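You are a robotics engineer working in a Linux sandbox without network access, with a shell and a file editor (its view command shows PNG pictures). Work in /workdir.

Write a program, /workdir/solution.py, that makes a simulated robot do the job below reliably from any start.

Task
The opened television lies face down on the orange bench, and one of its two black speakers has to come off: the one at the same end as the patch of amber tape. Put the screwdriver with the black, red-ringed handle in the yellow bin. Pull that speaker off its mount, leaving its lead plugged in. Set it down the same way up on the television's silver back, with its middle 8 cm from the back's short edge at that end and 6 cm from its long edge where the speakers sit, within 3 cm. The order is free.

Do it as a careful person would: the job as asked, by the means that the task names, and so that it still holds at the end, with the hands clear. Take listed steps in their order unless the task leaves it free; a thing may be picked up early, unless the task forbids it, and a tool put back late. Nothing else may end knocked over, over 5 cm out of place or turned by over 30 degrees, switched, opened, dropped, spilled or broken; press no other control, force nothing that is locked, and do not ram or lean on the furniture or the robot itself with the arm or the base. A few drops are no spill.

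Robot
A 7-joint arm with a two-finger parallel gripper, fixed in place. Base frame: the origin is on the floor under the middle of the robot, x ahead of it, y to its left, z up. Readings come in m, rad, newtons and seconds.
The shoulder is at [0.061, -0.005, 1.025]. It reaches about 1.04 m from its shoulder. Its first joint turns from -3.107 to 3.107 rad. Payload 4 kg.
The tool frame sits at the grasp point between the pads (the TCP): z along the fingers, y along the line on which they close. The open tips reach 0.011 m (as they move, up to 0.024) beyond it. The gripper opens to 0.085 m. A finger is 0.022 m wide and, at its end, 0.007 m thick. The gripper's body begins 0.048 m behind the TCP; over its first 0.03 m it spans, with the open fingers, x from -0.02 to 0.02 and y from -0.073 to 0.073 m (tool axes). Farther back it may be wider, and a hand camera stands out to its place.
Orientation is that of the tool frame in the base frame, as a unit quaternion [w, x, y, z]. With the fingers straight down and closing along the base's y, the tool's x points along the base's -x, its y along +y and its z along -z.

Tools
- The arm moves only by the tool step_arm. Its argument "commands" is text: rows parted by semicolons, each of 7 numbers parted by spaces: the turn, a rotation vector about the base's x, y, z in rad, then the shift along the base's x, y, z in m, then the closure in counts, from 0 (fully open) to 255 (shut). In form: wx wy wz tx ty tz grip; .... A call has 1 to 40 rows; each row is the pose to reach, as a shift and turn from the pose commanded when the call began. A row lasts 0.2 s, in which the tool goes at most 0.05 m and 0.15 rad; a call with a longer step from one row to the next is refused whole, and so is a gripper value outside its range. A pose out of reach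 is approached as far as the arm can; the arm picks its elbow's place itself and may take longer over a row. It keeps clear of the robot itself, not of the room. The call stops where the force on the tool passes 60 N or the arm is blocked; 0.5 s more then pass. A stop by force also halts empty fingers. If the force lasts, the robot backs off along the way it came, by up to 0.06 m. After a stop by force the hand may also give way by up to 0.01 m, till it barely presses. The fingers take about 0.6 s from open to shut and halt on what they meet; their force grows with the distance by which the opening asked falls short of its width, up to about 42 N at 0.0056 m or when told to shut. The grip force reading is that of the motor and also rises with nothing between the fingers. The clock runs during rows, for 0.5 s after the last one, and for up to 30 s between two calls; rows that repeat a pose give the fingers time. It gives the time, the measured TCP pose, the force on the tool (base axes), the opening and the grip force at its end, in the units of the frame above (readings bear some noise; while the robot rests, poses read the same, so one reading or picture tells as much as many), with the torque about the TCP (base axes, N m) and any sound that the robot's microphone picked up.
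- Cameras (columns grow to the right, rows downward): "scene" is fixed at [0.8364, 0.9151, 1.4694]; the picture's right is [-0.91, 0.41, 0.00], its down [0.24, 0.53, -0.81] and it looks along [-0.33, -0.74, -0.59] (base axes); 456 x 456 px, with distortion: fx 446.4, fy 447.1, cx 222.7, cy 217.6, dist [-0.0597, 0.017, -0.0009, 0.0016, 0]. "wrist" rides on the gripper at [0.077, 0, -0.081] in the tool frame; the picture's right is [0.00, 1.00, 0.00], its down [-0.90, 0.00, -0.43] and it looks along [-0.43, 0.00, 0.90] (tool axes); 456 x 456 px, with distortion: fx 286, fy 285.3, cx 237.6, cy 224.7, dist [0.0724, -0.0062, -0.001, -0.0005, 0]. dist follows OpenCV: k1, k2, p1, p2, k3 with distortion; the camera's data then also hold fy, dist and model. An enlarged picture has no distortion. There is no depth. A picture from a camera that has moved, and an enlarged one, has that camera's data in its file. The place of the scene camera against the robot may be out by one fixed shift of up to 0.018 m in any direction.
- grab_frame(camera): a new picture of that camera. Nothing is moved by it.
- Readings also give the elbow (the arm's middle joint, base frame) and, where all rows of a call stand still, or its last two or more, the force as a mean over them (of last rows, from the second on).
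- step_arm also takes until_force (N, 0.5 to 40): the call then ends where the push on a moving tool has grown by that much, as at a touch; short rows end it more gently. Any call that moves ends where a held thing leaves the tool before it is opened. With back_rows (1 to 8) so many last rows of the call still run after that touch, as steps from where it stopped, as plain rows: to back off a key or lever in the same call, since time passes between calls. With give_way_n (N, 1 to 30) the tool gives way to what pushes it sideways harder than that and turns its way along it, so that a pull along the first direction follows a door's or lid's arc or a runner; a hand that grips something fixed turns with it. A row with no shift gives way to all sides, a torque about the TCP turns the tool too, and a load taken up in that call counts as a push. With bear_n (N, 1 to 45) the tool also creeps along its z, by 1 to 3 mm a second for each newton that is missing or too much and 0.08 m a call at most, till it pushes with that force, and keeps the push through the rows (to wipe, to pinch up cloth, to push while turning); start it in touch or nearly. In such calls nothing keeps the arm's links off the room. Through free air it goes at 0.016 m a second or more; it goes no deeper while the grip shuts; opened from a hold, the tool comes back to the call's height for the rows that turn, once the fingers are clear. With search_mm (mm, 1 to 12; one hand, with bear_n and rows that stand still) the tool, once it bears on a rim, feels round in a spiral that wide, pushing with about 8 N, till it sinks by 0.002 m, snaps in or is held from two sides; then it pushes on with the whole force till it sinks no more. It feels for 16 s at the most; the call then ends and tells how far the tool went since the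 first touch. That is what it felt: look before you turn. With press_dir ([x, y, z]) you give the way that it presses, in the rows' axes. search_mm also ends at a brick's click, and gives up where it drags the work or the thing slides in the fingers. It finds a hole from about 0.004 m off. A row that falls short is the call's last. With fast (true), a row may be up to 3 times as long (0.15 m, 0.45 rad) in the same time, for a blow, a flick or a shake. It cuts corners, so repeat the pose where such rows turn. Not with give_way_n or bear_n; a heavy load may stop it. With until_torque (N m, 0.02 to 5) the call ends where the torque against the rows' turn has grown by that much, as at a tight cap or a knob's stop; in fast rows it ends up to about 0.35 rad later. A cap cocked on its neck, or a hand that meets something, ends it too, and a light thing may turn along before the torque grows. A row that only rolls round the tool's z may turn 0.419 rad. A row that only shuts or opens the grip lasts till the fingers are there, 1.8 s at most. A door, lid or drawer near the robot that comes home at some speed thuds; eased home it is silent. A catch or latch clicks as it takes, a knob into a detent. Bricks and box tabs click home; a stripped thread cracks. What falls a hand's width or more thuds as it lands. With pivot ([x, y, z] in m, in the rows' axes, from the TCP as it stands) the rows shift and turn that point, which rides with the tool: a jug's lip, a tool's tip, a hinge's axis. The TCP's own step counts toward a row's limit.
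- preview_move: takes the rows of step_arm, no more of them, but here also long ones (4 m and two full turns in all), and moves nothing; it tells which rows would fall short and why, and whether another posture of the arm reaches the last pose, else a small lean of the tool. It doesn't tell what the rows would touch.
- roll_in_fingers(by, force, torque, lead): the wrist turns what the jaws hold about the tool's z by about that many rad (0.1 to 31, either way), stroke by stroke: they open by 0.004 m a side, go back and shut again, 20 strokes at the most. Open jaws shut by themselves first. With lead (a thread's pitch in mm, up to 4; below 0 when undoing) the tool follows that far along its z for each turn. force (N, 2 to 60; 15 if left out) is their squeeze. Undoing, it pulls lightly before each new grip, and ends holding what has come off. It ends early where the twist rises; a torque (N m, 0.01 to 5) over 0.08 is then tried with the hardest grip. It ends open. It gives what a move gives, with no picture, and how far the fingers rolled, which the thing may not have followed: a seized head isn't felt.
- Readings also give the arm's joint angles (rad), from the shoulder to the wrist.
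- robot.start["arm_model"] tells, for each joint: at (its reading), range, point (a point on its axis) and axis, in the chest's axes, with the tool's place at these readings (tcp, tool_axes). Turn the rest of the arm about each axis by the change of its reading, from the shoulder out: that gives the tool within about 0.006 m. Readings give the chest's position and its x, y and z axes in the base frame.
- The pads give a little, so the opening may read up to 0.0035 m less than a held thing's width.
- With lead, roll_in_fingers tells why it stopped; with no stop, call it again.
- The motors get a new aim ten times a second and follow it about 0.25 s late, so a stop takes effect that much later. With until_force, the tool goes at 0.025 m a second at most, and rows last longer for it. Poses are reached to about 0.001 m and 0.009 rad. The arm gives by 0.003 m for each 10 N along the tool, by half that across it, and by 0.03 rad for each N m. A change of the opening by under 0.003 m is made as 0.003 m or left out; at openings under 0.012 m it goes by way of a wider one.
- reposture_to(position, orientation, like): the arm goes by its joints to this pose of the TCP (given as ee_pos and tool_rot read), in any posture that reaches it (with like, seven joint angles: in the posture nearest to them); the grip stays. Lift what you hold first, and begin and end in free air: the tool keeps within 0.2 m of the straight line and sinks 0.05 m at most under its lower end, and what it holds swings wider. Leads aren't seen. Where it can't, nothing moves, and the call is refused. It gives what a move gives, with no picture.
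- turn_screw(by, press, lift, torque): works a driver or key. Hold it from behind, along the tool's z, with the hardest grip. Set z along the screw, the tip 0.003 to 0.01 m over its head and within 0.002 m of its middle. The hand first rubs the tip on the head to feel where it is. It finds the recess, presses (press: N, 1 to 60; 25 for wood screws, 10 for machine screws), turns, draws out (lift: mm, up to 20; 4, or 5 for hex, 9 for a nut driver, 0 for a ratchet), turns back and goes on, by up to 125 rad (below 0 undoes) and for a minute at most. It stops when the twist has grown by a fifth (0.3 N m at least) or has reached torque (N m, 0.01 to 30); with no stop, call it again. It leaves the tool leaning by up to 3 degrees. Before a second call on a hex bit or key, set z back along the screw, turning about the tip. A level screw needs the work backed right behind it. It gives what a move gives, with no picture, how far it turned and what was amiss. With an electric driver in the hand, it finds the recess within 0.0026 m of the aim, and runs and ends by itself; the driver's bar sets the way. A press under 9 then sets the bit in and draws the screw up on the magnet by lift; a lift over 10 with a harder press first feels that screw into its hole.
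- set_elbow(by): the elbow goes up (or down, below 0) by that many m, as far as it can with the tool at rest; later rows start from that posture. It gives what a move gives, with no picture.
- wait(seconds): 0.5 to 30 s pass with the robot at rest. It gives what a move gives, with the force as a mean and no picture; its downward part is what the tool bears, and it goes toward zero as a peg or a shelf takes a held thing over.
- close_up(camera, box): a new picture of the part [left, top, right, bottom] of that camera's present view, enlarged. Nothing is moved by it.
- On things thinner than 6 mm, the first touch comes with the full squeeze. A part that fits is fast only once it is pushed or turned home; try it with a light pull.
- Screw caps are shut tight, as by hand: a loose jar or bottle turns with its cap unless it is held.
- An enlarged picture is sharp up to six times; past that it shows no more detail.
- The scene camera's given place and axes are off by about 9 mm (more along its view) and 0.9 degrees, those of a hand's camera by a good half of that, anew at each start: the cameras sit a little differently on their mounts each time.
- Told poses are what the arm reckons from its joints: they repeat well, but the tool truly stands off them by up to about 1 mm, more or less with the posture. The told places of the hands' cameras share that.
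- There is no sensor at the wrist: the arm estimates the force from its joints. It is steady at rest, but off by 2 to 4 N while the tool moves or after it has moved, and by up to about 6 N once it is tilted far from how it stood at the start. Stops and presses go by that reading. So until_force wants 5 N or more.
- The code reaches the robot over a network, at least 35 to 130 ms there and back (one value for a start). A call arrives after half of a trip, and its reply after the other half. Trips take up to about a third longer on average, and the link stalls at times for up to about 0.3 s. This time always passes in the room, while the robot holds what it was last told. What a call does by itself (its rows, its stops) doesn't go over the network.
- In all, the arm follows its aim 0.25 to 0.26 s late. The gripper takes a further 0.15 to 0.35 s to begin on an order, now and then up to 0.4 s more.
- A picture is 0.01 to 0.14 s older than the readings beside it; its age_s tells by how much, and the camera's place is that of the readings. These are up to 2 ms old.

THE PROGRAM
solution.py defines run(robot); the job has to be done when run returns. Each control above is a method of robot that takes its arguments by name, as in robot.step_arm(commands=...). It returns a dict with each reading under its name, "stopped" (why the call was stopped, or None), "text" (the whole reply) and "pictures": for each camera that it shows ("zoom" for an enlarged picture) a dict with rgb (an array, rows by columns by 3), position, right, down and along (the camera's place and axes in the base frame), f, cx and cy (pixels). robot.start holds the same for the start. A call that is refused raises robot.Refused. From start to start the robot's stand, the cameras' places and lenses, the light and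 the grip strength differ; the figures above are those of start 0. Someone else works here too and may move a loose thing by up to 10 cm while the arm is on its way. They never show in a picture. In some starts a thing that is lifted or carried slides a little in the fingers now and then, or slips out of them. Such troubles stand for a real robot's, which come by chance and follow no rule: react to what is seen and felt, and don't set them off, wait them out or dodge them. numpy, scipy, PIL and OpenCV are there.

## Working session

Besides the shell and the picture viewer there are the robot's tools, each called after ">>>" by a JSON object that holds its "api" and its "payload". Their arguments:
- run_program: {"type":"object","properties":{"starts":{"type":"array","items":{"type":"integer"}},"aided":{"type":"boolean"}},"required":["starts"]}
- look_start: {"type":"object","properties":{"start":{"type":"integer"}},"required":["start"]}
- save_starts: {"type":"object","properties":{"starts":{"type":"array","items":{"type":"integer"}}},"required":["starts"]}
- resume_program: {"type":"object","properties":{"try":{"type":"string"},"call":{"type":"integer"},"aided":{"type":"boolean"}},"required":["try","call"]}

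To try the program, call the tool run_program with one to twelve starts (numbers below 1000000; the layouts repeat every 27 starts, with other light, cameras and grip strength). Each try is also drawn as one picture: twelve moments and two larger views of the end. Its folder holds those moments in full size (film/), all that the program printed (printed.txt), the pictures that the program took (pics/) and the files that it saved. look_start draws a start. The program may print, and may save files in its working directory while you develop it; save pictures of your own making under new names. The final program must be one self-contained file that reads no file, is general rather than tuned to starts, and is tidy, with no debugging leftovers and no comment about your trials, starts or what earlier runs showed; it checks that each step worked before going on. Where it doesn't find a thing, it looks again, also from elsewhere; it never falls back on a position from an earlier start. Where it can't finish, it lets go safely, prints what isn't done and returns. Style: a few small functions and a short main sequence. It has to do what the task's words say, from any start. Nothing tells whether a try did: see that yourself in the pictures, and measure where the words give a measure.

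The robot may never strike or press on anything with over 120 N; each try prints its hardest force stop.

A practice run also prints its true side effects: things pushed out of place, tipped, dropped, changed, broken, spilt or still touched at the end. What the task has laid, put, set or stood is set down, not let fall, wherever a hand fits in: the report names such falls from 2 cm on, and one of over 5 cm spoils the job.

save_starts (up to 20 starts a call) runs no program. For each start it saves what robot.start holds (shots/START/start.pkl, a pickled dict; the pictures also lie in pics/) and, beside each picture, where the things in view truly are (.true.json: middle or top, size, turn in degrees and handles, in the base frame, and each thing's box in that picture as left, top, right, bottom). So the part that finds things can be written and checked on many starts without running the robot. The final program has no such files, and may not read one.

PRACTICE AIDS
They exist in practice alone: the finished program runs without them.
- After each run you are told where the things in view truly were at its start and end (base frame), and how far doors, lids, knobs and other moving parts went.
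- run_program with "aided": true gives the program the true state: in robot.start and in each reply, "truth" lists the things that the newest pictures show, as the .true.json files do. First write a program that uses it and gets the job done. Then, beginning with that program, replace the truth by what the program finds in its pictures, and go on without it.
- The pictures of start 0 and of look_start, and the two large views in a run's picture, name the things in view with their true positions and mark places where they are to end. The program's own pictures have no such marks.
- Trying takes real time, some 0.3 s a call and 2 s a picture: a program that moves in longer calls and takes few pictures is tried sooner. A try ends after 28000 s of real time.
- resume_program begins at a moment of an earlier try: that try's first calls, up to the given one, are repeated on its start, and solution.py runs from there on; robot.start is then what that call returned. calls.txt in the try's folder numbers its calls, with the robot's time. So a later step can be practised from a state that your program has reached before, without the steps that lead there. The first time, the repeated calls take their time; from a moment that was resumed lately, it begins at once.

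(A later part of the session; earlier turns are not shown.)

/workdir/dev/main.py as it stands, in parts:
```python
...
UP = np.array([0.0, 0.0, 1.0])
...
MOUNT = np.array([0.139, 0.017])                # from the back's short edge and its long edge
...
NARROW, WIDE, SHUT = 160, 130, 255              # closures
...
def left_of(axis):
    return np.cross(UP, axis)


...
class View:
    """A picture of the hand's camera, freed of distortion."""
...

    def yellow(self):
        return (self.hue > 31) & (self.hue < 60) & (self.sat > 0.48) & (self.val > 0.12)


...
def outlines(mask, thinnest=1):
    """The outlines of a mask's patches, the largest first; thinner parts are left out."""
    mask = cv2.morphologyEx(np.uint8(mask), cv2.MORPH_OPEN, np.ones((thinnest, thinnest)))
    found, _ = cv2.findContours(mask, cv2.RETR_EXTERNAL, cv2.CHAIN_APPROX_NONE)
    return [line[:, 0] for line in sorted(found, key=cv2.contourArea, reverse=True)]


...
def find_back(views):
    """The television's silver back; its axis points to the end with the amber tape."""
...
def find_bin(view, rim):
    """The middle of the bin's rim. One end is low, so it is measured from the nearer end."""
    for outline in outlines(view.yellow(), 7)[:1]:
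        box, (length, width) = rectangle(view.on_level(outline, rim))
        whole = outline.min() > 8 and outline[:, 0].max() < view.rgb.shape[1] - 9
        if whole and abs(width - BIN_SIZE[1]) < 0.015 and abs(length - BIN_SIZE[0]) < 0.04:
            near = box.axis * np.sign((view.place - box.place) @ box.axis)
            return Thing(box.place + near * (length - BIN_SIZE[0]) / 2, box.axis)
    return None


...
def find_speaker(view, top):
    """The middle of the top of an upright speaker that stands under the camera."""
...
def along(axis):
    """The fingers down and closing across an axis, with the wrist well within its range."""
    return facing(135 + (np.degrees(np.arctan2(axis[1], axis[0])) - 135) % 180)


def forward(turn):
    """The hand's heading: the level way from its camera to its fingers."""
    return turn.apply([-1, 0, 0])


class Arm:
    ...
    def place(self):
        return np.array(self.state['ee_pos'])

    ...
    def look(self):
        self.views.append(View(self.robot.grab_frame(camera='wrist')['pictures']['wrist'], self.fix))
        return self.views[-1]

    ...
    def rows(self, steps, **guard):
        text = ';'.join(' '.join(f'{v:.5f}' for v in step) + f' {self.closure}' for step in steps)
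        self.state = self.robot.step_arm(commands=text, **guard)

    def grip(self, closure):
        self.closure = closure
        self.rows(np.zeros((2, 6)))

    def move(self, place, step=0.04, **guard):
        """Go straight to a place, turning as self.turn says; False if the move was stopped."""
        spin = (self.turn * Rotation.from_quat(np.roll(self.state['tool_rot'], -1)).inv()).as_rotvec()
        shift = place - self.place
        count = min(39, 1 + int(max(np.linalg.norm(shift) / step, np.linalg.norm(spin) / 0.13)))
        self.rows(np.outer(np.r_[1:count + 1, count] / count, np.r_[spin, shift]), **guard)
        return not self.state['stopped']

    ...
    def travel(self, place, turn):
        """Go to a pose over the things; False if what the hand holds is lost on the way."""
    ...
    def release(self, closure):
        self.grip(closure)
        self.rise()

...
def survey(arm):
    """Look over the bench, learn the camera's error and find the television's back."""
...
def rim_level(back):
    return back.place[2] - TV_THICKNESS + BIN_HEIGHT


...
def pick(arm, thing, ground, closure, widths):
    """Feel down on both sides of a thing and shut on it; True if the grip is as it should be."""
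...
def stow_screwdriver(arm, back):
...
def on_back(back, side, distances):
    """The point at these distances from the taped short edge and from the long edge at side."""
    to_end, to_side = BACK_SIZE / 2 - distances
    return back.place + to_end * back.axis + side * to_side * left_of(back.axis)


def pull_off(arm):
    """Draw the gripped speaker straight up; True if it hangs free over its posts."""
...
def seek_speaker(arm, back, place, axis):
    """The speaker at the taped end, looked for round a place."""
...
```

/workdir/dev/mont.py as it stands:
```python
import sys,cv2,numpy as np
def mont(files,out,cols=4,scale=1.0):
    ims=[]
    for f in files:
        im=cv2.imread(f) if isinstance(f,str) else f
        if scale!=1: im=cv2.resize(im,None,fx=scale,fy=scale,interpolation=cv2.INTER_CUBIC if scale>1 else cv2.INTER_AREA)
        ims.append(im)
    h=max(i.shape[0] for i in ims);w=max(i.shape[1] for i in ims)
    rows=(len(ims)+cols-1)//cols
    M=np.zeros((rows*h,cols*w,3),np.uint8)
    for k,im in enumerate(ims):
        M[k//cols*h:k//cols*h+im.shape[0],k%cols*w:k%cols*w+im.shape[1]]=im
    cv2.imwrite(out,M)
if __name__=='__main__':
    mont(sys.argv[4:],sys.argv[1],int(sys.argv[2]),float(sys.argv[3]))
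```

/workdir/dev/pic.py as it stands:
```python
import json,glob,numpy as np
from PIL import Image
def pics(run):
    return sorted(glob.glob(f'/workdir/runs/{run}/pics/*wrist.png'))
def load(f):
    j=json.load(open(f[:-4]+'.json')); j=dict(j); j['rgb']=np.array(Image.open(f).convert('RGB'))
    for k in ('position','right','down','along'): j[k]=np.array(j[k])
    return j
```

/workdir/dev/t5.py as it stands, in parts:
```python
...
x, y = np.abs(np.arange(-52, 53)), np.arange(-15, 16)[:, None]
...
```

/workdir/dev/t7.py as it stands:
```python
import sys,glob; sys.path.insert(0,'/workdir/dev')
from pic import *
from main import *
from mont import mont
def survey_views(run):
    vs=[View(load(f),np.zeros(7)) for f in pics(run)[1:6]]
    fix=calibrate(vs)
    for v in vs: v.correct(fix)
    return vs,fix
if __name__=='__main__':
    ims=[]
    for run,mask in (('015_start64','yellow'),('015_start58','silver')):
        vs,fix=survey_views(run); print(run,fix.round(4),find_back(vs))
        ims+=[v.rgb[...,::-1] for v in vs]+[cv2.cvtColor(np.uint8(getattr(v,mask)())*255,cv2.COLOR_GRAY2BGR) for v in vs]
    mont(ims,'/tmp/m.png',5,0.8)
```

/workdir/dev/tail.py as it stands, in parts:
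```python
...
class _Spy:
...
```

View /tmp/m.png

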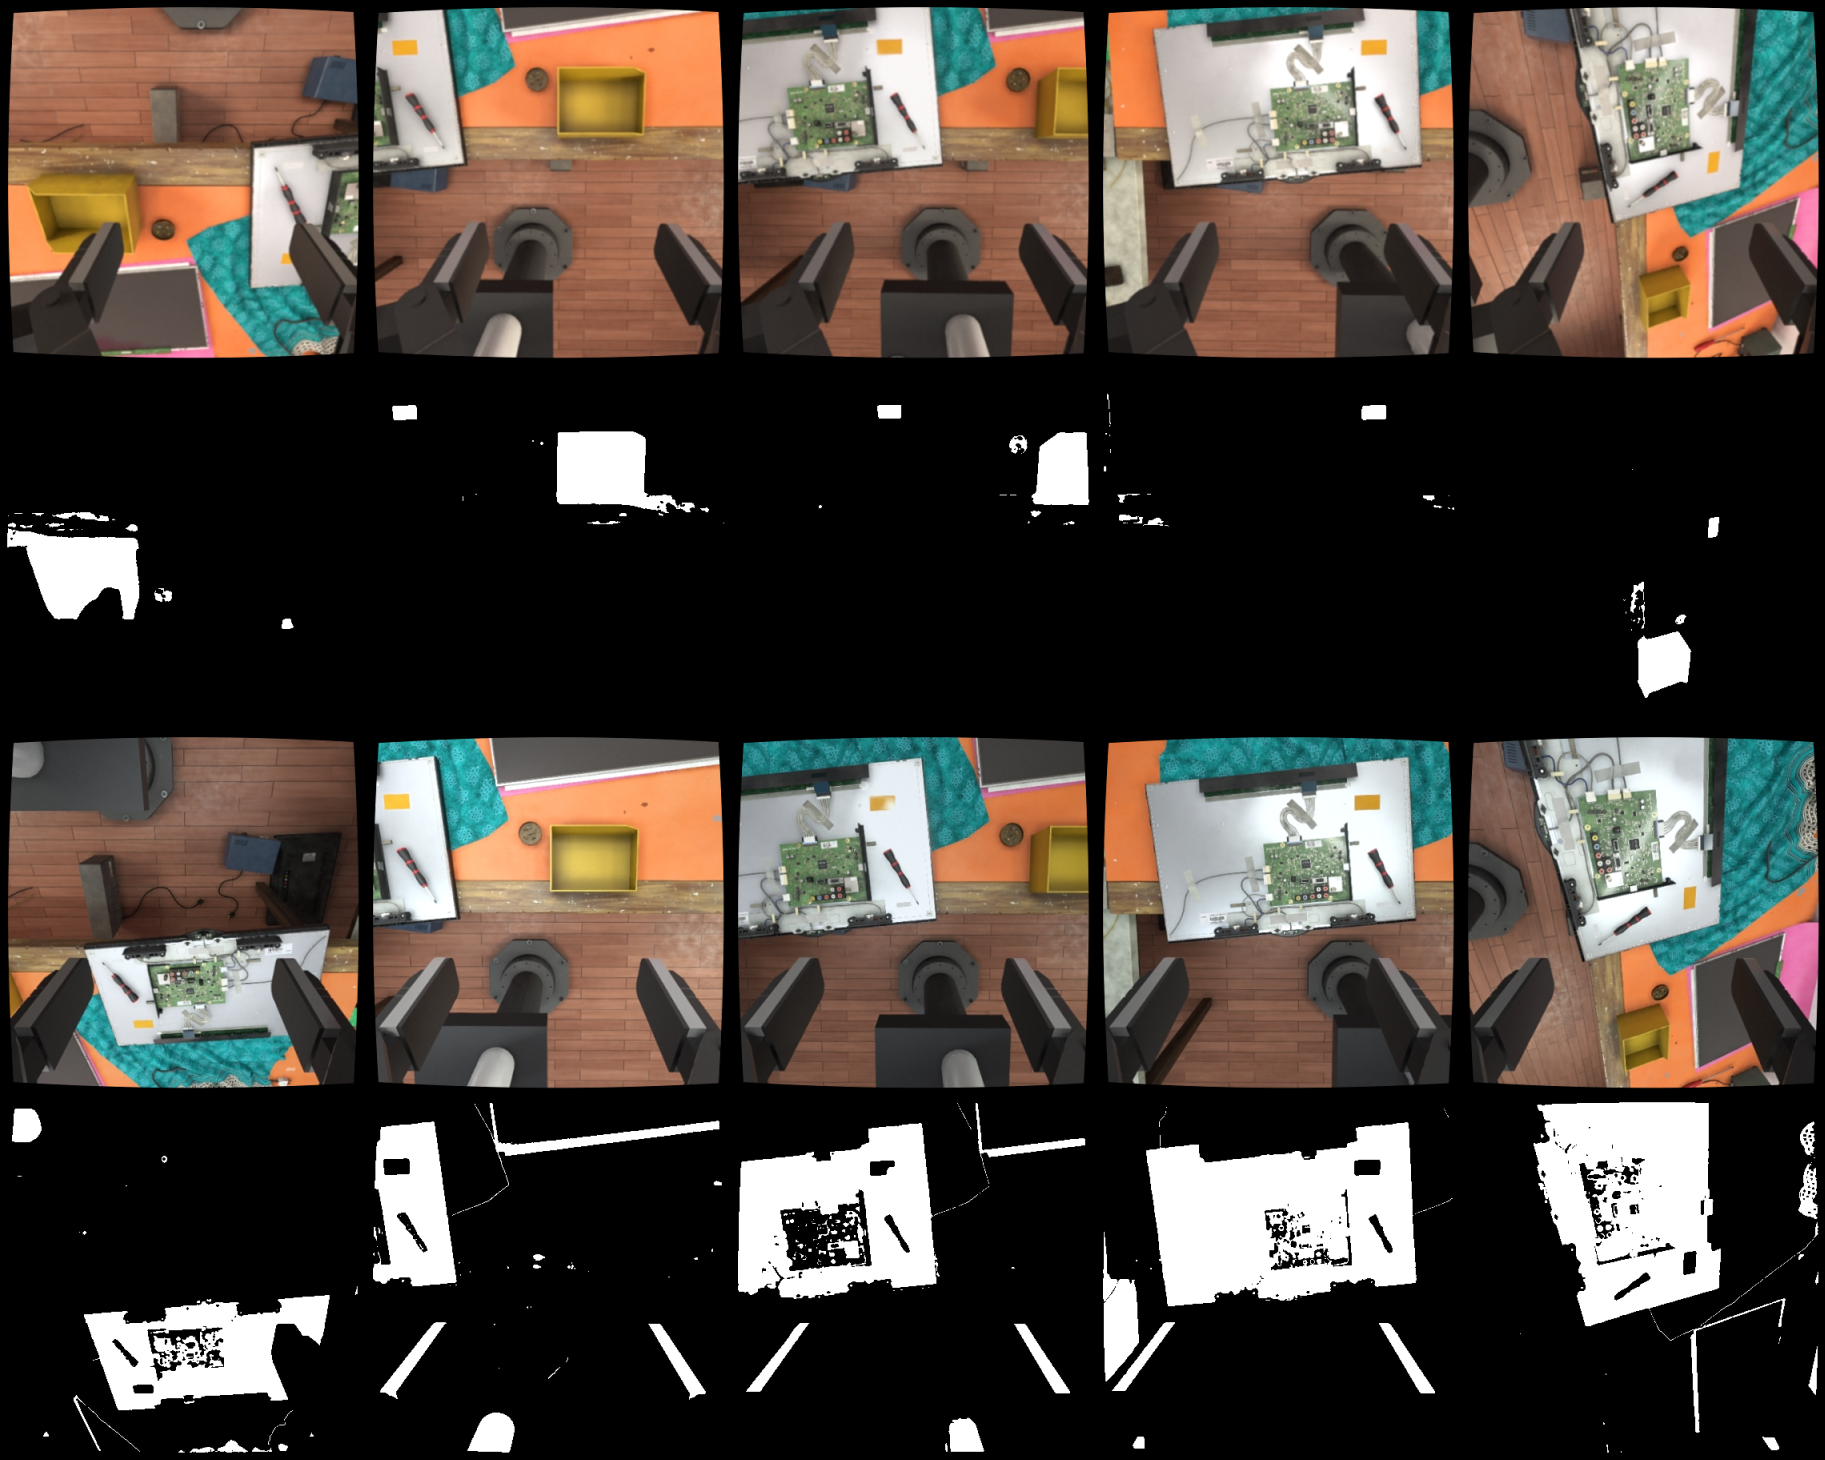

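```bash
cd /workdir; cat > dev/mk.py <<'E'
import sys,glob,pickle,re,os; sys.path.insert(0,'/workdir/dev')
from t7 import *
S=pickle.load(open('dev/surv.pkl','rb')) if os.path.exists('dev/surv.pkl') else {}
for d in sorted(glob.glob('runs/01[0-9]_start*')+glob.glob('runs/02[0-9]_start*')):
    run=os.path.basename(d); n=int(run.split('start')[1])
    if n in S: continue
    try: vs,fix=survey_views(run)
    except Exception as e: print(run,e); continue
    S[n]=(run,fix)
pickle.dump(S,open('dev/surv.pkl','wb')); print(sorted(S))
E
python3 dev/mk.py
cat > dev/t8.py <<'E'
import sys,pickle; sys.path.insert(0,'/workdir/dev')
from t7 import *
import main
S=pickle.load(open('dev/surv.pkl','rb'))
def views(n): 
    run,fix=S[n]; return [View(load(f),fix) for f in pics(run)[1:6]]
def snap(p,ref):
    d=p[:2]-ref; return d-np.round(d/0.05)*0.05
if __name__=='__main__':
    E=[]
    for n in sorted(S):
        vs=views(n); b=find_back(vs)
        e=np.r_[snap(b.place,np.array([0.638,0.352])),b.place[2]-0.799]*1e3; E.append(e)
        rim=rim_level(b)
        bins=[find_bin(v,rim) for v in vs[1:]]
        print(n,e.round(1),[None if x is None else (snap(x.place,np.array([0.62,-0.23]))*1e3).round() for x in bins])
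    E=np.array(E); print(E.mean(0),E.std(0),np.abs(E).max(0))
E
python3 dev/t8.py | sed 's/array//g'
```

```text
[11, 13, 30, 41, 42, 43, 44, 45, 46, 47, 48, 49, 50, 51, 52, 53, 54, 55, 56, 57, 58, 59, 60, 61, 62, 63, 64]
11 [-1.5 -1.3  3. ] [None, None, ([ -1., -13.]), None]
13 [ 2.4 -1.7  3. ] [None, None, ([-2., -7.]), None]
30 [-1.6 -2.2  3. ] [None, None, ([-2., -9.]), None]
41 [ 4.6 -1.  -7. ] [None, None, None, None]
42 [-6.9 -3.1 15. ] [None, None, None, None]
43 [-3.  -1.3  5. ] [None, None, ([ -1., -12.]), None]
44 [ 0.2  0.7 -1. ] [None, None, ([ -8., -13.]), None]
45 [-3.3 -3.2  1. ] [None, None, ([-4., -7.]), None]
46 [ 1.7 -2.2  3. ] [None, None, ([-6., -5.]), None]
47 [ 2.9  0.3 -1. ] [None, None, None, None]
48 [-0.7  0.  -1. ] [None, None, ([ -2., -19.]), None]
49 [ 2.1  0.9 -7. ] [None, None, ([ -4., -17.]), None]
50 [ 0.1 -1.9  3. ] [None, None, ([-1., -6.]), None]
51 [-0.4 -2.5  3. ] [None, None, ([-7., -4.]), None]
52 [0.3 2.3 1. ] [None, None, None, None]
53 [ 2.6  0.1 -1. ] [([-0., -1.]), None, None, ([ -2., -17.])]
54 [ 0.4 -0.1  3. ] [([-5.,  0.]), None, None, None]
55 [-0.8  1.2 -3. ] [([1., 1.]), None, None, ([ -1., -18.])]
56 [-0.3 -0.5  1. ] [([-2.,  1.]), None, None, ([ -7., -17.])]
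57 [-0.9 -1.1  5. ] [([2., 1.]), None, None, None]
58 [-2.8 -4.  11. ] [([-6., -2.]), None, None, None]
59 [ 0.1 -2.  -1. ] [([-6., -1.]), None, None, None]
60 [-0.4  1.2  1. ] [([ 1., -0.]), None, None, ([ -2., -15.])]
61 [-2.3 -0.2  3. ] [([-6.,  1.]), None, None, ([ -8., -16.])]
62 [-1.2 -0.4  5. ] [([-3.,  1.]), None, None, ([-3., -1.])]
63 [0.1 0.1 3. ] [([-4., -0.]), None, None, ([-8., -5.])]
64 [ 0.7 -1.1  1. ] [None, None, None, None]
[-0.29117844 -0.85296535  1.88888889] [2.24360541 1.48414986 4.39977553] [ 6.85631084  3.9664526  15.        ]
```

```bash
cd /workdir; python3 - <<'E'
s=open('dev/t7.py').read()
s=s.replace("def survey_views(run):\n    vs=[View(load(f),np.zeros(7)) for f in pics(run)[1:6]]","def first5(run):\n    p=pics(run); k=int(p[1].endswith('001_wrist.png')); return p[k:k+5]\ndef survey_views(run):\n    vs=[View(load(f),np.zeros(7)) for f in first5(run)]")
open('dev/t7.py','w').write(s)
s=open('dev/t8.py').read().replace("pics(run)[1:6]","first5(run)")
open('dev/t8.py','w').write(s)
E
rm dev/surv.pkl; python3 dev/mk.py; python3 dev/t8.py | sed 's/array//g'
```

```text
[11, 13, 30, 41, 42, 43, 44, 45, 46, 47, 48, 49, 50, 51, 52, 53, 54, 55, 56, 57, 58, 59, 60, 61, 62, 63, 64]
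11 [-1.2 -2.   3. ] [([ 2., -1.]), None, None, ([ -2., -11.])]
13 [ 2.3 -2.   3. ] [([-1., -1.]), None, None, None]
30 [-1.7 -1.7  3. ] [([-0., -1.]), None, None, ([ -2., -10.])]
41 [ 2.4 -1.3 -1. ] [([-2.,  1.]), None, None, None]
42 [-4.5 -2.4  9. ] [([-9., -0.]), None, None, None]
43 [-3.3 -0.1  5. ] [([-1.,  0.]), None, None, ([ -1., -14.])]
44 [ 0.3  1.1 -1. ] [([-3.,  1.]), None, None, ([ -8., -15.])]
45 [-0.9 -1.7  3. ] [([-2., -0.]), None, None, ([-4., -5.])]
46 [ 1.6 -2.1  3. ] [([-1., -2.]), None, None, ([-6., -6.])]
47 [2.3 0.4 1. ] [([-4., -3.]), None, None, None]
48 [-0.9 -0.1  5. ] [([-3.,  1.]), None, None, ([ -4., -18.])]
49 [-0.1  1.7 -3. ] [([-2.,  2.]), None, None, None]
50 [ 1.2 -1.8  3. ] [([ 0., -0.]), None, None, ([-1., -6.])]
51 [-0.4 -1.6  3. ] [([-5., -1.]), None, None, ([-8., -5.])]
52 [-0.1  2.2  1. ] [([-8.,  1.]), None, None, None]
53 [ 2.6  0.1 -1. ] [([-0., -1.]), None, None, ([ -2., -17.])]
54 [ 0.4 -0.1  3. ] [([-5.,  0.]), None, None, None]
55 [-0.8  1.2 -3. ] [([1., 1.]), None, None, ([ -1., -18.])]
56 [-0.3 -0.5  1. ] [([-2.,  1.]), None, None, ([ -7., -17.])]
57 [-0.9 -1.1  5. ] [([2., 1.]), None, None, None]
58 [-2.8 -4.  11. ] [([-6., -2.]), None, None, None]
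59 [ 0.1 -2.  -1. ] [([-6., -1.]), None, None, None]
60 [-0.4  1.2  1. ] [([ 1., -0.]), None, None, ([ -2., -15.])]
61 [-2.3 -0.2  3. ] [([-6.,  1.]), None, None, ([ -8., -16.])]
62 [-1.2 -0.4  5. ] [([-3.,  1.]), None, None, ([-3., -1.])]
63 [0.1 0.1 3. ] [([-4., -0.]), None, None, ([-8., -5.])]
64 [ 0.7 -1.1  1. ] [None, None, None, None]
[-0.28912318 -0.67342512  2.40740741] [1.7043216  1.41486476 3.1181578 ] [ 4.48011208  3.9664526  11.        ]
```

```bash
cd /workdir; cat > dev/t9.py <<'E'
from t8 import *
import main
old=main.View.silver
def hull(self):
    m=np.zeros(self.val.shape,np.uint8)
    for o in outlines(old(self)&self.clear,5): cv2.fillConvexPoly(m,cv2.convexHull(o),1)
    return m>0
def fill(self):
    m=np.zeros(self.val.shape,np.uint8)
    for o in outlines(old(self)&self.clear,3): cv2.fillPoly(m,[o],1)
    return m>0
def green(self):
    return old(self)|((self.hue>70)&(self.hue<150))
V={n:views(n) for n in S}
for name,f in (('old',old),('hull',hull),('fill',fill),('green',green)):
    main.View.silver=f; E=[]
    for n in sorted(S):
        b=find_back(V[n])
        if b is None: print(n,'None'); continue
        E.append(np.r_[snap(b.place,np.array([0.638,0.352])),b.place[2]-0.799]*1e3)
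    E=np.array(E); print(name,E.mean(0).round(1),E.std(0).round(1),np.abs(E).max(0).round(1), E[:,2].round())
E
cd dev; cd ..; PYTHONPATH=dev python3 dev/t9.py
```

```text
Traceback (most recent call last):
  File "/workdir/dev/t9.py", line 1, in <module>
    from t8 import *
  File "/workdir/dev/t8.py", line 2, in <module>
    from t7 import *
  File "/workdir/dev/t7.py", line 3, in <module>
    from main import *
  File "/workdir/dev/main.py", line 5, in <module>
    import cv2
ModuleNotFoundError: No module named 'cv2'
```

```bash
cd /workdir; python3 dev/t9.py
```

```text
old [-0.3 -0.7  2.4] [1.7 1.4 3.1] [ 4.5  4.  11. ] [ 3.  3.  3. -1.  9.  5. -1.  3.  3.  1.  5. -3.  3.  3.  1. -1.  3. -3.
  1.  5. 11. -1.  1.  3.  5.  3.  1.]
56 None
hull [ 0.5  0.3 -0.9] [1.9 1.3 3.3] [4.  3.6 9. ] [-3. -1. -1. -5.  7.  3. -3. -3. -1. -1.  1. -5. -1. -1. -1. -5.  1. -5.
 -1.  9. -5. -1.  1. -1. -1. -1.]
fill [ 0.4  0.3 -0.6] [1.9 1.3 3.1] [4.7 3.4 9. ] [-3. -1. -1. -3.  7.  3. -3. -1. -1. -1.  1. -5. -1. -1. -1. -5.  1. -5.
  1. -1.  9. -3. -1.  1. -1. -1. -1.]
green [-2.4 -0.8  2.2] [1.6 1.5 3.1] [ 6.1  4.3 11. ] [ 1.  5.  3. -1.  9.  3. -1.  3.  3.  1.  5. -3.  3.  1.  1. -1.  3. -3.
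  1.  5. 11. -1.  1.  3.  3.  3.  1.]
```

```bash
cd /workdir; cat > dev/t10.py <<'E'
from t8 import *
import main
def fb(view,rim,least):
    main.View.yellow=lambda self:(self.hue > 31) & (self.hue < 60) & (self.sat > least) & (self.val > 0.12)
    return find_bin(view,rim)
Y=main.View.yellow
for n in sorted(S):
    main.View.yellow=Y
    vs=views(n); rim=rim_level(find_back(vs)); run,fix=S[n]
    hov=[View(load(f),fix) for f in pics(run)[5:]]
    hov=[v for v in hov if v.place[1]<-0.05 and v.place[2]<1.05][:1]
    out=[]
    for v in [vs[1]]+hov:
        for least in (0.48,0.56,0.64,0.72):
            x=fb(v,rim,least); out.append('  None   ' if x is None else '%4.0f %4.0f'%tuple(snap(x.place,np.array([0.62,-0.23]))*1e3))
        out.append('|')
    print(n,*out)
E
python3 dev/t10.py
```

```text
11    2   -1    4   -2   None      None    |    2    0    2    0   None      None    |
13   -1   -1    1   -4    1   -5   None    |    0   -1    1   -1    2   -4   None    |
30   -0   -1   -0   -1    2   -5    4   -6 |    1   -1    1   -1    2   -2   None    |
41   -2    1   -0   -0    2   -2    2   -5 |   -0   -1    0   -1    1   -2   None    |
42   -9   -0   -7    0   -3   -3   -5   -4 |   -2    0   -1    0   -0   -3   None    |
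43   -1    0    1    0    2    0   None    |    1   -0    1   -0    2   -1    2   -3 |
44   -3    1   -0    1   None      None    |   -1    1   -1    1    0   -2   None    |
45   -2   -0    0   -4    2   -4   None    |   -1   -2   -0   -2    1   -4   None    |
46   -1   -2    0   -4    1   -5    1   -5 |    0   -1    0   -1    1   -3   None    |
47   -4   -3   -2   -2    1   -3    2   -6 |    0   -1    1   -1    2   -4   None    |
48   -3    1   -3    0   -1   -3   None    |   -0    1   -0    1    0   -1   None    |
49   -2    2    0    2    3    2   None    |   -1    1   -1    0   -0   -1   None    |
50    0   -0    3   -1    5   -5   None    |    1   -1    2   -1    3   -4   None    |
51   -5   -1    1   -1    1   -4   None    |   -1   -1   -0   -1    1   -3   None    |
52   -8    1   -5    1   -2   -0   -0   -2 |   -0    1   -0    1    1   -2   None    |
53   -0   -1    1   -4   None      None    |    1   -1    1   -2   None      None    |
54   -5    0   -3   -1   None      None    |   -1    2   -0   -0    1   -1   None    |
55    1    1    5   -4   None      None    |    0    1    1   -2   None      None    |
56   -2    1   -0    1    3   -5   None    |    1    0    1   -0    2   -3   None    |
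57    2    1    4   -2   None      None    |    1    2    2   -0    1   -1   None    |
58   -6   -2   -3   -5   -3   -6   -4   -6 |   -1   -1   -1   -3   -0   -4   None    |
59   -6   -1   -3   -1    0   -5    0   -6 |   -0   -1    0   -1    1   -4   None    |
60    1   -0    3   -0    6   -3   None    |    3    2    3    2    4   -0   None    |
61   -6    1   -1    1   -0    1   None    |   -1    1   -1    1    0   -1   -1   -2 |
62   -3    1   -1    0    1   -4   None    |   -2   -1   -1   -1   -0   -3   None    |
63   -4   -0   -1   -0    1   -2    0   -3 |   -0    1   -0    1    1   -1   None    |
64   None      -6   -0   -4   -2   -0   -5 |   -1   24   -1   23   -0   22   None    |
```

```bash
cd /workdir; python3 - <<'E'
s=open('dev/main.py').read()
s=s.replace("""    def yellow(self):
        return (self.hue > 31) & (self.hue < 60) & (self.sat > 0.48) & (self.val > 0.12)
""","""    def yellow(self, purity=0.48):
        return (self.hue > 31) & (self.hue < 60) & (self.sat > purity) & (self.val > 0.12)
""")
s=s.replace("""    for outline in outlines(view.yellow(), 7)[:1]:
        box,""","""    patches = (outlines(view.yellow(purity), 7) for purity in (0.55, 0.46, 0.64))
    for outline, *_ in filter(None, patches):
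        box,""")
open('dev/main.py','w').write(s)
E
cat > dev/drop2.py <<'E'


# ---- development: screwdriver, pull-off, then let the speaker go beside its posts
def run(robot):
    robot = _Spy(robot)
    arm = Arm(robot)
    back = survey(arm)
    stow_screwdriver(arm, back)
    speaker = seek_speaker(arm, back, on_back(back, -1, MOUNT), back.axis)
    pick(arm, speaker, back.place[2], WIDE, (0.018, 0.027))
    pull_off(arm)
    k = int(robot.start['pictures']['wrist']['rgb'].sum()) % 6
    d = 0.003 + 0.002 * k
    arm.move(arm.place + d * left_of(back.axis))
    print('offset', d)
    arm.grip(172); arm.rows(np.zeros((3, 6))); arm.release(WIDE)
    turn = along(speaker.axis)
    arm.travel(speaker.place + 0.018 * left_of(back.axis) + 0.14 * UP + 0.055 * forward(turn), turn)
    print(find_speaker(arm.look(), speaker.place[2]))
    t = next(t for t in robot.grab_frame(camera='wrist')['truth'] if t['name'] == 'right speaker')
    print(t)
E
cat dev/main.py dev/tail.py dev/drop2.py > solution.py; python3 dev/t8.py | sed 's/array//g' | tail -4; python3 -c "
import json;print(json.load(open('shots/0/pics/000_scene.true.json'))if 0 else open(__import__('glob').glob('shots/0/pics/*scene.true.json')[0]).read()[:700])"
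```

```text
62 [-1.2 -0.4  5. ] [([-1.,  0.]), None, None, ([-3., -4.])]
63 [0.1 0.1 3. ] [([-2., -0.]), None, None, ([-8., -5.])]
64 [ 0.7 -1.1  1. ] [([-7., -0.]), None, None, None]
[-0.28912318 -0.67342512  2.40740741] [1.7043216  1.41486476 3.1181578 ] [ 4.48011208  3.9664526  11.        ]
{"time_s": 0.0, "things": [{"name": "black cross-head screwdriver", "centre": [0.587, 0.136, 0.807], "size": [0.129, 0.019, 0.019], "yaw": -150.0, "tilt": 2, "foot_top_z": [0.795, 0.818], "box": [164, 232, 204, 264]}, {"name": "salvage bin", "centre": [0.62, -0.23, 0.817], "size": [0.124, 0.176, 0.075], "yaw": 0.0, "tilt": 0, "foot_top_z": [0.78, 0.855], "box": [104, 151, 163, 205]}, {"name": "opened television", "centre": [0.64, 0.353, 0.801], "size": [0.545, 0.336, 0.034], "yaw": -85.0, "tilt": 0, "foot_top_z": [0.783, 0.819], "box": [78, 223, 363, 460]}, {"name": "right speaker", "centre": [0.501, 0.207, 0.813], "size": [0.094, 0.022, 0.025], "yaw": -85.0, "tilt": 0, "foot_top_z": [0.801,
```

>>> {"api": "run_program", "payload": {"starts": [41,42,43,44,45,46,47,48], "aided": true}}

```text
start 41: the program ran to its end; ended at 81 s after 47 calls; force stops 0; side effects: right speaker was let fall 3 cm into its place; picture: runs/016_start41/film.png
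truly, at the start (base frame, m): black cross-head screwdriver middle [0.537, 0.136, 0.807], turned -150.0 degrees; salvage bin middle [0.57, -0.23, 0.817], turned 0.0 degrees; opened television middle [0.59, 0.353, 0.801], turned -85.0 degrees; right speaker middle [0.451, 0.207, 0.813], turned -85.0 degrees; tin lid middle [0.632, -0.097, 0.784], turned -90.0 degrees
truly, at the end (base frame, m): black cross-head screwdriver middle [0.571, -0.231, 0.79], turned -90.0 degrees; salvage bin middle [0.57, -0.23, 0.817], turned 0.0 degrees; opened television middle [0.589, 0.352, 0.801], turned -85.0 degrees; right speaker middle [0.468, 0.207, 0.813], turned -88.0 degrees; board screw middle [0.494, 0.253, 0.804], turned -85.0 degrees; main board middle [0.56, 0.303, 0.812], turned 172.0 degrees; board screw middle [0.615, 0.252, 0.805], turned -85.0 degrees; right speaker lead middle [0.481, 0.328, 0.807]; tape on the bracket middle [0.45, 0.342, 0.801], its own corners [[0.437, 0.381, 0.801], [0.445, 0.301, 0.801], [0.463, 0.303, 0.801], [0.455, 0.383, 0.801]], 100% lying open; key and sensor board middle [0.418, 0.336, 0.794], turned -85.0 degrees; amber tape middle [0.693, 0.178, 0.8], its own corners [[0.677, 0.204, 0.8], [0.678, 0.151, 0.8], [0.708, 0.152, 0.8], [0.707, 0.205, 0.8]], 100% lying open; television bezel middle [0.582, 0.352, 0.789], turned -85.0 degrees; key lead plug middle [0.534, 0.388, 0.808], turned 171.0 degrees; key lead middle [0.487, 0.396, 0.802]; ribbon strand middle [0.661, 0.316, 0.802]; ribbon strand middle [0.662, 0.321, 0.802]
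The screwdriver lies in the bin.
offset 0.011
Thing(place=array([0.46701935, 0.20603316, 0.821     ]), axis=array([ 0.02617695, -0.99965732,  0.        ]))
{'name': 'right speaker', 'centre': [0.468, 0.207, 0.813], 'size': [0.094, 0.022, 0.025], 'yaw': -88.0, 'tilt': 0, 'foot_top_z': [0.801, 0.825]}

start 42: the program ran to its end; ended at 82 s after 47 calls; force stops 0; side effects: right speaker was let fall 2 cm into its place; picture: runs/016_start42/film.png
truly, at the start (base frame, m): black cross-head screwdriver middle [0.587, 0.136, 0.807], turned -150.0 degrees; salvage bin middle [0.62, -0.23, 0.817], turned 0.0 degrees; opened television middle [0.64, 0.353, 0.801], turned -85.0 degrees; right speaker middle [0.501, 0.207, 0.813], turned -85.0 degrees; key and sensor board middle [0.469, 0.336, 0.795], turned -85.0 degrees; tape on the bracket middle [0.5, 0.342, 0.801], its own corners [[0.488, 0.381, 0.801], [0.495, 0.301, 0.801], [0.513, 0.303, 0.801], [0.506, 0.383, 0.801]], 100% lying open; right speaker lead middle [0.527, 0.332, 0.803]; left speaker middle [0.477, 0.454, 0.813], turned -85.0 degrees; left speaker lead middle [0.514, 0.412, 0.806]; speaker lead plug middle [0.547, 0.385, 0.808], turned 170.0 degrees; key lead middle [0.538, 0.396, 0.802]; main board middle [0.611, 0.303, 0.812], turned 170.0 degrees; key lead plug middle [0.584, 0.388, 0.808], turned 169.0 degrees; backlight lead plug middle [0.605, 0.39, 0.808], turned 170.0 degrees; tape over the leads middle [0.595, 0.42, 0.8], its own corners [[0.56, 0.404, 0.799], [0.634, 0.42, 0.799], [0.631, 0.436, 0.799], [0.556, 0.42, 0.799]], 100% lying open; television bezel middle [0.633, 0.352, 0.789], turned -85.0 degrees
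truly, at the end (base frame, m): black cross-head screwdriver middle [0.619, -0.244, 0.79], turned -90.0 degrees; salvage bin middle [0.62, -0.23, 0.817], turned 0.0 degrees; opened television middle [0.638, 0.352, 0.801], turned -85.0 degrees; right speaker middle [0.522, 0.206, 0.813], turned -83.0 degrees; board screw middle [0.543, 0.252, 0.804], turned -85.0 degrees; main board middle [0.609, 0.303, 0.812], turned 168.0 degrees; board screw middle [0.663, 0.251, 0.805], turned -85.0 degrees; right speaker lead middle [0.531, 0.328, 0.808]; tape on the bracket middle [0.499, 0.342, 0.801], its own corners [[0.486, 0.381, 0.801], [0.494, 0.301, 0.801], [0.512, 0.303, 0.801], [0.504, 0.383, 0.801]], 100% lying open; key and sensor board middle [0.467, 0.336, 0.795], turned -85.0 degrees; amber tape middle [0.741, 0.178, 0.8], its own corners [[0.725, 0.204, 0.799], [0.727, 0.151, 0.799], [0.757, 0.151, 0.8], [0.755, 0.204, 0.8]], 100% lying open; television bezel middle [0.631, 0.351, 0.789], turned -85.0 degrees; key lead plug middle [0.583, 0.388, 0.808], turned 168.0 degrees; key lead middle [0.537, 0.396, 0.802]; ribbon strand middle [0.71, 0.316, 0.802]; ribbon strand middle [0.711, 0.32, 0.802]
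The screwdriver lies in the bin.
offset 0.013000000000000001
Thing(place=array([0.5199371 , 0.20522625, 0.835     ]), axis=array([ 0.11320321, -0.99357186,  0.        ]))
{'name': 'right speaker', 'centre': [0.522, 0.206, 0.813], 'size': [0.094, 0.022, 0.025], 'yaw': -83.0, 'tilt': 0, 'foot_top_z': [0.801, 0.825]}

start 43: the program ran to its end; ended at 84 s after 47 calls; force stops 0; side effects: none; picture: runs/016_start43/film.png
truly, at the start (base frame, m): black cross-head screwdriver middle [0.487, 0.186, 0.807], turned -150.0 degrees; salvage bin middle [0.52, -0.18, 0.817], turned 0.0 degrees; opened television middle [0.54, 0.403, 0.801], turned -85.0 degrees; right speaker middle [0.401, 0.257, 0.813], turned -85.0 degrees; tin lid middle [0.582, -0.047, 0.784], turned -90.0 degrees
truly, at the end (base frame, m): salvage bin middle [0.52, -0.18, 0.817], turned 0.0 degrees; opened television middle [0.541, 0.403, 0.801], turned -84.0 degrees; right speaker middle [0.423, 0.254, 0.815], turned -92.0 degrees; board screw middle [0.446, 0.303, 0.804], turned -84.0 degrees; main board middle [0.511, 0.354, 0.812], turned 169.0 degrees; board screw middle [0.566, 0.303, 0.805], turned -84.0 degrees; right speaker lead middle [0.428, 0.382, 0.804]; tape on the bracket middle [0.401, 0.392, 0.801], its own corners [[0.388, 0.431, 0.801], [0.396, 0.352, 0.801], [0.414, 0.353, 0.801], [0.406, 0.433, 0.801]], 100% lying open; key and sensor board middle [0.369, 0.386, 0.795], turned -84.0 degrees; amber tape middle [0.644, 0.229, 0.8], its own corners [[0.629, 0.256, 0.8], [0.63, 0.202, 0.8], [0.66, 0.203, 0.8], [0.659, 0.256, 0.8]], 100% lying open; speaker lead plug middle [0.447, 0.435, 0.808], turned 169.0 degrees; television bezel middle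 [0.533, 0.403, 0.789], turned -84.0 degrees; key lead plug middle [0.485, 0.439, 0.808], turned 169.0 degrees; key lead middle [0.438, 0.447, 0.802]; backlight lead plug middle [0.506, 0.441, 0.808], turned 169.0 degrees; ribbon strand middle [0.613, 0.367, 0.803]
The screwdriver lies in the bin.
offset 0.005
None
{'name': 'right speaker', 'centre': [0.423, 0.254, 0.815], 'size': [0.094, 0.022, 0.025], 'yaw': -92.0, 'tilt': 72, 'foot_top_z': [0.798, 0.832]}

start 44: the program ran to its end; ended at 83 s after 47 calls; force stops 0; side effects: none; picture: runs/016_start44/film.png
truly, at the start (base frame, m): black cross-head screwdriver middle [0.537, 0.186, 0.807], turned -150.0 degrees; salvage bin middle [0.57, -0.18, 0.817], turned 0.0 degrees; opened television middle [0.59, 0.403, 0.801], turned -85.0 degrees; right speaker middle [0.451, 0.257, 0.813], turned -85.0 degrees; tin lid middle [0.632, -0.047, 0.784], turned -90.0 degrees
truly, at the end (base frame, m): black cross-head screwdriver middle [0.571, -0.181, 0.79], turned -90.0 degrees; salvage bin middle [0.57, -0.18, 0.817], turned 0.0 degrees; opened television middle [0.59, 0.403, 0.801], turned -85.0 degrees; right speaker middle [0.473, 0.257, 0.817], turned -89.0 degrees; board screw middle [0.495, 0.303, 0.804], turned -85.0 degrees; main board middle [0.56, 0.353, 0.812], turned 168.0 degrees; right speaker lead middle [0.48, 0.376, 0.807]; board screw middle [0.615, 0.302, 0.805], turned -85.0 degrees; tape on the bracket middle [0.45, 0.392, 0.801], its own corners [[0.438, 0.431, 0.801], [0.445, 0.351, 0.801], [0.463, 0.353, 0.801], [0.455, 0.433, 0.801]], 100% lying open; key and sensor board middle [0.418, 0.386, 0.795], turned -85.0 degrees; amber tape middle [0.694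, 0.229, 0.8], its own corners [[0.678, 0.255, 0.8], [0.679, 0.202, 0.8], [0.709, 0.203, 0.8], [0.708, 0.256, 0.8]], 100% lying open; television bezel middle [0.583, 0.402, 0.789], turned -85.0 degrees; key lead middle [0.488, 0.446, 0.802]; ribbon strand middle [0.662, 0.367, 0.802]; ribbon strand middle [0.663, 0.371, 0.802]; tape on the ribbon middle [0.67, 0.364, 0.801], its own corners [[0.69, 0.397, 0.799], [0.638, 0.343, 0.799], [0.649, 0.331, 0.799], [0.701, 0.386, 0.799]], 100% lying open
The screwdriver lies in the bin.
offset 0.009000000000000001
None
{'name': 'right speaker', 'centre': [0.473, 0.257, 0.817], 'size': [0.094, 0.022, 0.025], 'yaw': -89.0, 'tilt': 49, 'foot_top_z': [0.799, 0.835]}

start 45: the program ran to its end; ended at 78 s after 47 calls; force stops 0; side effects: none; picture: runs/016_start45/film.png
truly, at the start (base frame, m): black cross-head screwdriver middle [0.487, 0.136, 0.807], turned -150.0 degrees; salvage bin middle [0.52, -0.23, 0.817], turned 0.0 degrees; opened television middle [0.54, 0.353, 0.801], turned -85.0 degrees; right speaker middle [0.401, 0.207, 0.813], turned -85.0 degrees; right speaker lead middle [0.427, 0.332, 0.803]; tape on the bracket middle [0.4, 0.342, 0.801], its own corners [[0.388, 0.381, 0.801], [0.395, 0.301, 0.801], [0.413, 0.303, 0.801], [0.406, 0.383, 0.801]], 100% lying open; key and sensor board middle [0.369, 0.336, 0.795], turned -85.0 degrees; main board middle [0.511, 0.303, 0.812], turned 170.0 degrees; speaker lead plug middle [0.447, 0.385, 0.808], turned 170.0 degrees; left speaker lead middle [0.414, 0.412, 0.806]; key lead middle [0.438, 0.396, 0.802]; key lead plug middle [0.484, 0.388, 0.808], turned 169.0 degrees; left speaker middle [0.377, 0.454, 0.813], turned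 -85.0 degrees; backlight lead plug middle [0.505, 0.39, 0.808], turned 170.0 degrees; tape over the leads middle [0.495, 0.42, 0.8], its own corners [[0.46, 0.404, 0.799], [0.534, 0.42, 0.799], [0.531, 0.436, 0.799], [0.456, 0.42, 0.799]], 100% lying open; television bezel middle [0.533, 0.352, 0.789], turned -85.0 degrees
truly, at the end (base frame, m): black cross-head screwdriver middle [0.519, -0.231, 0.79], turned -90.0 degrees; salvage bin middle [0.52, -0.23, 0.817], turned 0.0 degrees; opened television middle [0.539, 0.352, 0.801], turned -85.0 degrees; right speaker middle [0.42, 0.207, 0.816], turned -90.0 degrees; board screw middle [0.444, 0.252, 0.804], turned -85.0 degrees; main board middle [0.509, 0.303, 0.812], turned 169.0 degrees; board screw middle [0.564, 0.252, 0.805], turned -85.0 degrees; right speaker lead middle [0.426, 0.333, 0.804]; amber tape middle [0.642, 0.178, 0.8], its own corners [[0.627, 0.204, 0.8], [0.628, 0.151, 0.8], [0.658, 0.152, 0.8], [0.657, 0.205, 0.8]], 100% lying open; television bezel middle [0.532, 0.352, 0.789], turned -85.0 degrees; key lead middle [0.437, 0.396, 0.802]; ribbon strand middle [0.611, 0.316, 0.802]; ribbon strand middle [0.612, 0.32, 0.802]; tape on the ribbon middle [0.619, 0.313, 0.801], its own corners [[0.64, 0.346, 0.799], [0.587, 0.292, 0.799], [0.598, 0.281, 0.799], [0.65, 0.335, 0.799]], 100% lying open; ribbon strand middle [0.613, 0.324, 0.803]; ribbon strand middle [0.614, 0.329, 0.802]
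The screwdriver lies in the bin.
offset 0.005
None
{'name': 'right speaker', 'centre': [0.42, 0.207, 0.816], 'size': [0.094, 0.022, 0.025], 'yaw': -90.0, 'tilt': 58, 'foot_top_z': [0.798, 0.834]}

start 46: the program ran to its end; ended at 83 s after 47 calls; force stops 0; side effects: right speaker was let fall 3 cm into its place; picture: runs/016_start46/film.png
truly, at the start (base frame, m): black cross-head screwdriver middle [0.537, 0.136, 0.807], turned -150.0 degrees; salvage bin middle [0.57, -0.23, 0.817], turned 0.0 degrees; opened television middle [0.59, 0.353, 0.801], turned -85.0 degrees; right speaker middle [0.451, 0.207, 0.813], turned -85.0 degrees; key and sensor board middle [0.419, 0.336, 0.795], turned -85.0 degrees; right speaker lead middle [0.477, 0.332, 0.803]; tape on the bracket middle [0.45, 0.342, 0.801], its own corners [[0.438, 0.381, 0.801], [0.445, 0.301, 0.801], [0.463, 0.303, 0.801], [0.456, 0.383, 0.801]], 100% lying open; main board middle [0.561, 0.303, 0.812], turned 170.0 degrees
truly, at the end (base frame, m): black cross-head screwdriver middle [0.571, -0.232, 0.79], turned -90.0 degrees; salvage bin middle [0.57, -0.23, 0.817], turned 0.0 degrees; opened television middle [0.59, 0.353, 0.801], turned -84.0 degrees; right speaker middle [0.474, 0.206, 0.816], turned -90.0 degrees; board screw middle [0.495, 0.253, 0.804], turned -84.0 degrees; main board middle [0.561, 0.303, 0.812], turned 168.0 degrees; right speaker lead middle [0.48, 0.326, 0.807]; board screw middle [0.616, 0.252, 0.805], turned -84.0 degrees; tape on the bracket middle [0.451, 0.342, 0.801], its own corners [[0.438, 0.381, 0.801], [0.446, 0.301, 0.801], [0.464, 0.303, 0.801], [0.456, 0.383, 0.801]], 100% lying open; key and sensor board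 middle [0.419, 0.336, 0.795], turned -84.0 degrees; amber tape middle [0.694, 0.179, 0.8], its own corners [[0.678, 0.205, 0.8], [0.68, 0.152, 0.8], [0.71, 0.153, 0.8], [0.708, 0.206, 0.8]], 100% lying open; television bezel middle [0.583, 0.352, 0.789], turned -84.0 degrees; key lead middle [0.488, 0.396, 0.802]; ribbon strand middle [0.662, 0.317, 0.802]; ribbon strand middle [0.664, 0.321, 0.802]; tape on the ribbon middle [0.67, 0.314, 0.801], its own corners [[0.691, 0.347, 0.799], [0.638, 0.293, 0.799], [0.649, 0.281, 0.799], [0.701, 0.336, 0.799]], 100% lying open
The screwdriver lies in the bin.
offset 0.011
None
{'name': 'right speaker', 'centre': [0.474, 0.206, 0.816], 'size': [0.094, 0.022, 0.025], 'yaw': -90.0, 'tilt': 51, 'foot_top_z': [0.798, 0.834]}

start 47: the program ran to its end; ended at 80 s after 47 calls; force stops 0; side effects: none; picture: runs/016_start47/film.png
truly, at the start (base frame, m): black cross-head screwdriver middle [0.587, 0.136, 0.807], turned -150.0 degrees; salvage bin middle [0.62, -0.23, 0.817], turned 0.0 degrees; opened television middle [0.64, 0.353, 0.801], turned -85.0 degrees; right speaker middle [0.501, 0.207, 0.813], turned -85.0 degrees; key and sensor board middle [0.469, 0.336, 0.795], turned -85.0 degrees; tape on the bracket middle [0.5, 0.342, 0.801], its own corners [[0.488, 0.381, 0.801], [0.495, 0.301, 0.801], [0.513, 0.303, 0.801], [0.506, 0.383, 0.801]], 100% lying open; right speaker lead middle [0.527, 0.332, 0.803]; left speaker lead middle [0.514, 0.412, 0.806]; left speaker middle [0.477, 0.454, 0.813], turned -85.0 degrees; speaker lead plug middle [0.547, 0.385, 0.808], turned 170.0 degrees; key lead middle [0.538, 0.396, 0.802]; main board middle [0.611, 0.303, 0.812], turned 170.0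 degrees; key lead plug middle [0.584, 0.388, 0.808], turned 169.0 degrees; backlight lead plug middle [0.605, 0.39, 0.808], turned 170.0 degrees
truly, at the end (base frame, m): black cross-head screwdriver middle [0.62, -0.23, 0.79], turned -90.0 degrees; salvage bin middle [0.62, -0.23, 0.817], turned 0.0 degrees; opened television middle [0.64, 0.352, 0.801], turned -85.0 degrees; right speaker middle [0.521, 0.207, 0.813], turned -89.0 degrees; board screw middle [0.544, 0.253, 0.804], turned -85.0 degrees; main board middle [0.61, 0.303, 0.812], turned 167.0 degrees; board screw middle [0.665, 0.252, 0.805], turned -85.0 degrees; right speaker lead middle [0.531, 0.328, 0.807]; tape on the bracket middle [0.5, 0.342, 0.801], its own corners [[0.487, 0.381, 0.801], [0.495, 0.301, 0.801], [0.513, 0.303, 0.801], [0.505, 0.383, 0.801]], 100% lying open; amber tape middle [0.743, 0.178, 0.8], its own corners [[0.727, 0.205, 0.8], [0.729, 0.151, 0.8], [0.759, 0.152, 0.8], [0.757, 0.205, 0.8]], 100% lying open; television bezel middle [0.632, 0.352, 0.789], turned -85.0 degrees; key lead middle [0.538, 0.396, 0.802]; ribbon strand middle [0.712, 0.317, 0.802]; ribbon strand middle [0.713, 0.321, 0.802]; tape on the ribbon middle [0.72, 0.314, 0.801], its own corners [[0.74, 0.347, 0.799], [0.687, 0.293, 0.799], [0.699, 0.281, 0.799], [0.751, 0.335, 0.799]], 100% lying open; ribbon strand middle [0.714, 0.325, 0.803]
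The screwdriver lies in the bin.
offset 0.009000000000000001
Thing(place=array([0.52158771, 0.20567565, 0.825     ]), axis=array([-1.8369702e-16, -1.0000000e+00,  0.0000000e+00]))
{'name': 'right speaker', 'centre': [0.521, 0.207, 0.813], 'size': [0.094, 0.022, 0.025], 'yaw': -89.0, 'tilt': 0, 'foot_top_z': [0.801, 0.825]}

start 48: the program ran to its end; ended at 81 s after 47 calls; force stops 0; side effects: right speaker was let fall 2 cm into its place; picture: runs/016_start48/film.png
truly, at the start (base frame, m): black cross-head screwdriver middle [0.487, 0.186, 0.807], turned -150.0 degrees; salvage bin middle [0.52, -0.18, 0.817], turned 0.0 degrees; opened television middle [0.54, 0.403, 0.801], turned -85.0 degrees; right speaker middle [0.401, 0.257, 0.813], turned -85.0 degrees; key and sensor board middle [0.369, 0.386, 0.795], turned -85.0 degrees; tape on the bracket middle [0.4, 0.392, 0.801], its own corners [[0.388, 0.431, 0.801], [0.395, 0.351, 0.801], [0.413, 0.353, 0.801], [0.406, 0.433, 0.801]], 100% lying open; right speaker lead middle [0.427, 0.382, 0.803]; speaker lead plug middle [0.447, 0.435, 0.808], turned 170.0 degrees; main board middle [0.511, 0.353, 0.812], turned 170.0 degrees; left speaker lead middle [0.414, 0.462, 0.806]; key lead middle [0.438, 0.446, 0.802]; left speaker middle [0.377, 0.504, 0.813], turned -85.0 degrees; key lead plug middle [0.484, 0.438, 0.808], turned 169.0 degrees; backlight lead plug middle [0.505, 0.44, 0.808], turned 170.0 degrees; tape over the leads middle [0.495, 0.47, 0.8], its own corners [[0.46, 0.454, 0.799], [0.534, 0.47, 0.799], [0.531, 0.486, 0.799], [0.456, 0.47, 0.799]], 100% lying open; television bezel middle [0.533, 0.402, 0.789], turned -85.0 degrees
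truly, at the end (base frame, m): black cross-head screwdriver middle [0.52, -0.179, 0.79], turned -90.0 degrees; salvage bin middle [0.52, -0.18, 0.817], turned 0.0 degrees; opened television middle [0.54, 0.402, 0.801], turned -85.0 degrees; right speaker middle [0.42, 0.257, 0.816], turned -86.0 degrees; board screw middle [0.445, 0.303, 0.804], turned -85.0 degrees; main board middle [0.51, 0.353, 0.812], turned 168.0 degrees; board screw middle [0.565, 0.302, 0.805], turned -85.0 degrees; right speaker lead middle [0.43, 0.383, 0.804]; tape on the bracket middle [0.4, 0.392, 0.801], its own corners [[0.388, 0.431, 0.801], [0.395, 0.351, 0.801], [0.413, 0.353, 0.801], [0.406, 0.433, 0.801]], 100% lying open; key and sensor board middle [0.368, 0.386, 0.795], turned -85.0 degrees; amber tape middle [0.643, 0.228, 0.8], its own corners [[0.628, 0.255, 0.8], [0.629, 0.202, 0.8], [0.659, 0.202, 0.8], [0.658, 0.255, 0.8]], 100% lying open; television bezel middle [0.532, 0.402, 0.789], turned -85.0 degrees; ribbon strand middle [0.612, 0.367, 0.802]; ribbon strand middle [0.613, 0.371, 0.802]; tape on the ribbon middle [0.62, 0.364, 0.801], its own corners [[0.64, 0.397, 0.799], [0.588, 0.342, 0.799], [0.599, 0.331, 0.799], [0.651, 0.385, 0.799]], 100% lying open; ribbon strand middle [0.614, 0.375, 0.803]
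The screwdriver lies in the bin.
offset 0.011
None
{'name': 'right speaker', 'centre': [0.42, 0.257, 0.816], 'size': [0.094, 0.022, 0.025], 'yaw': -86.0, 'tilt': 52, 'foot_top_z': [0.798, 0.834]}
```

```bash
cd /workdir; python3 - <<'E'
import cv2,sys
sys.path.insert(0,'dev')
from mont import mont
from pic import pics
fs=[pics(f'016_start{n}')[-1] for n in range(41,49)]
mont([cv2.imread(f)[20:220,185:295] for f in fs],'/tmp/m.png',8,2.2)
E
tail -12 runs/016_start44/calls.txt | cut -c1-150
```

```text
36 67.5 s step_arm
37 69.1 s step_arm
38 71.8 s step_arm
39 74.8 s step_arm
40 75.8 s step_arm
41 77.2 s step_arm
42 78.5 s step_arm
43 79.9 s step_arm
44 81.3 s step_arm
45 82.6 s step_arm
46 82.7 s grab_frame
47 83.4 s grab_frame
```

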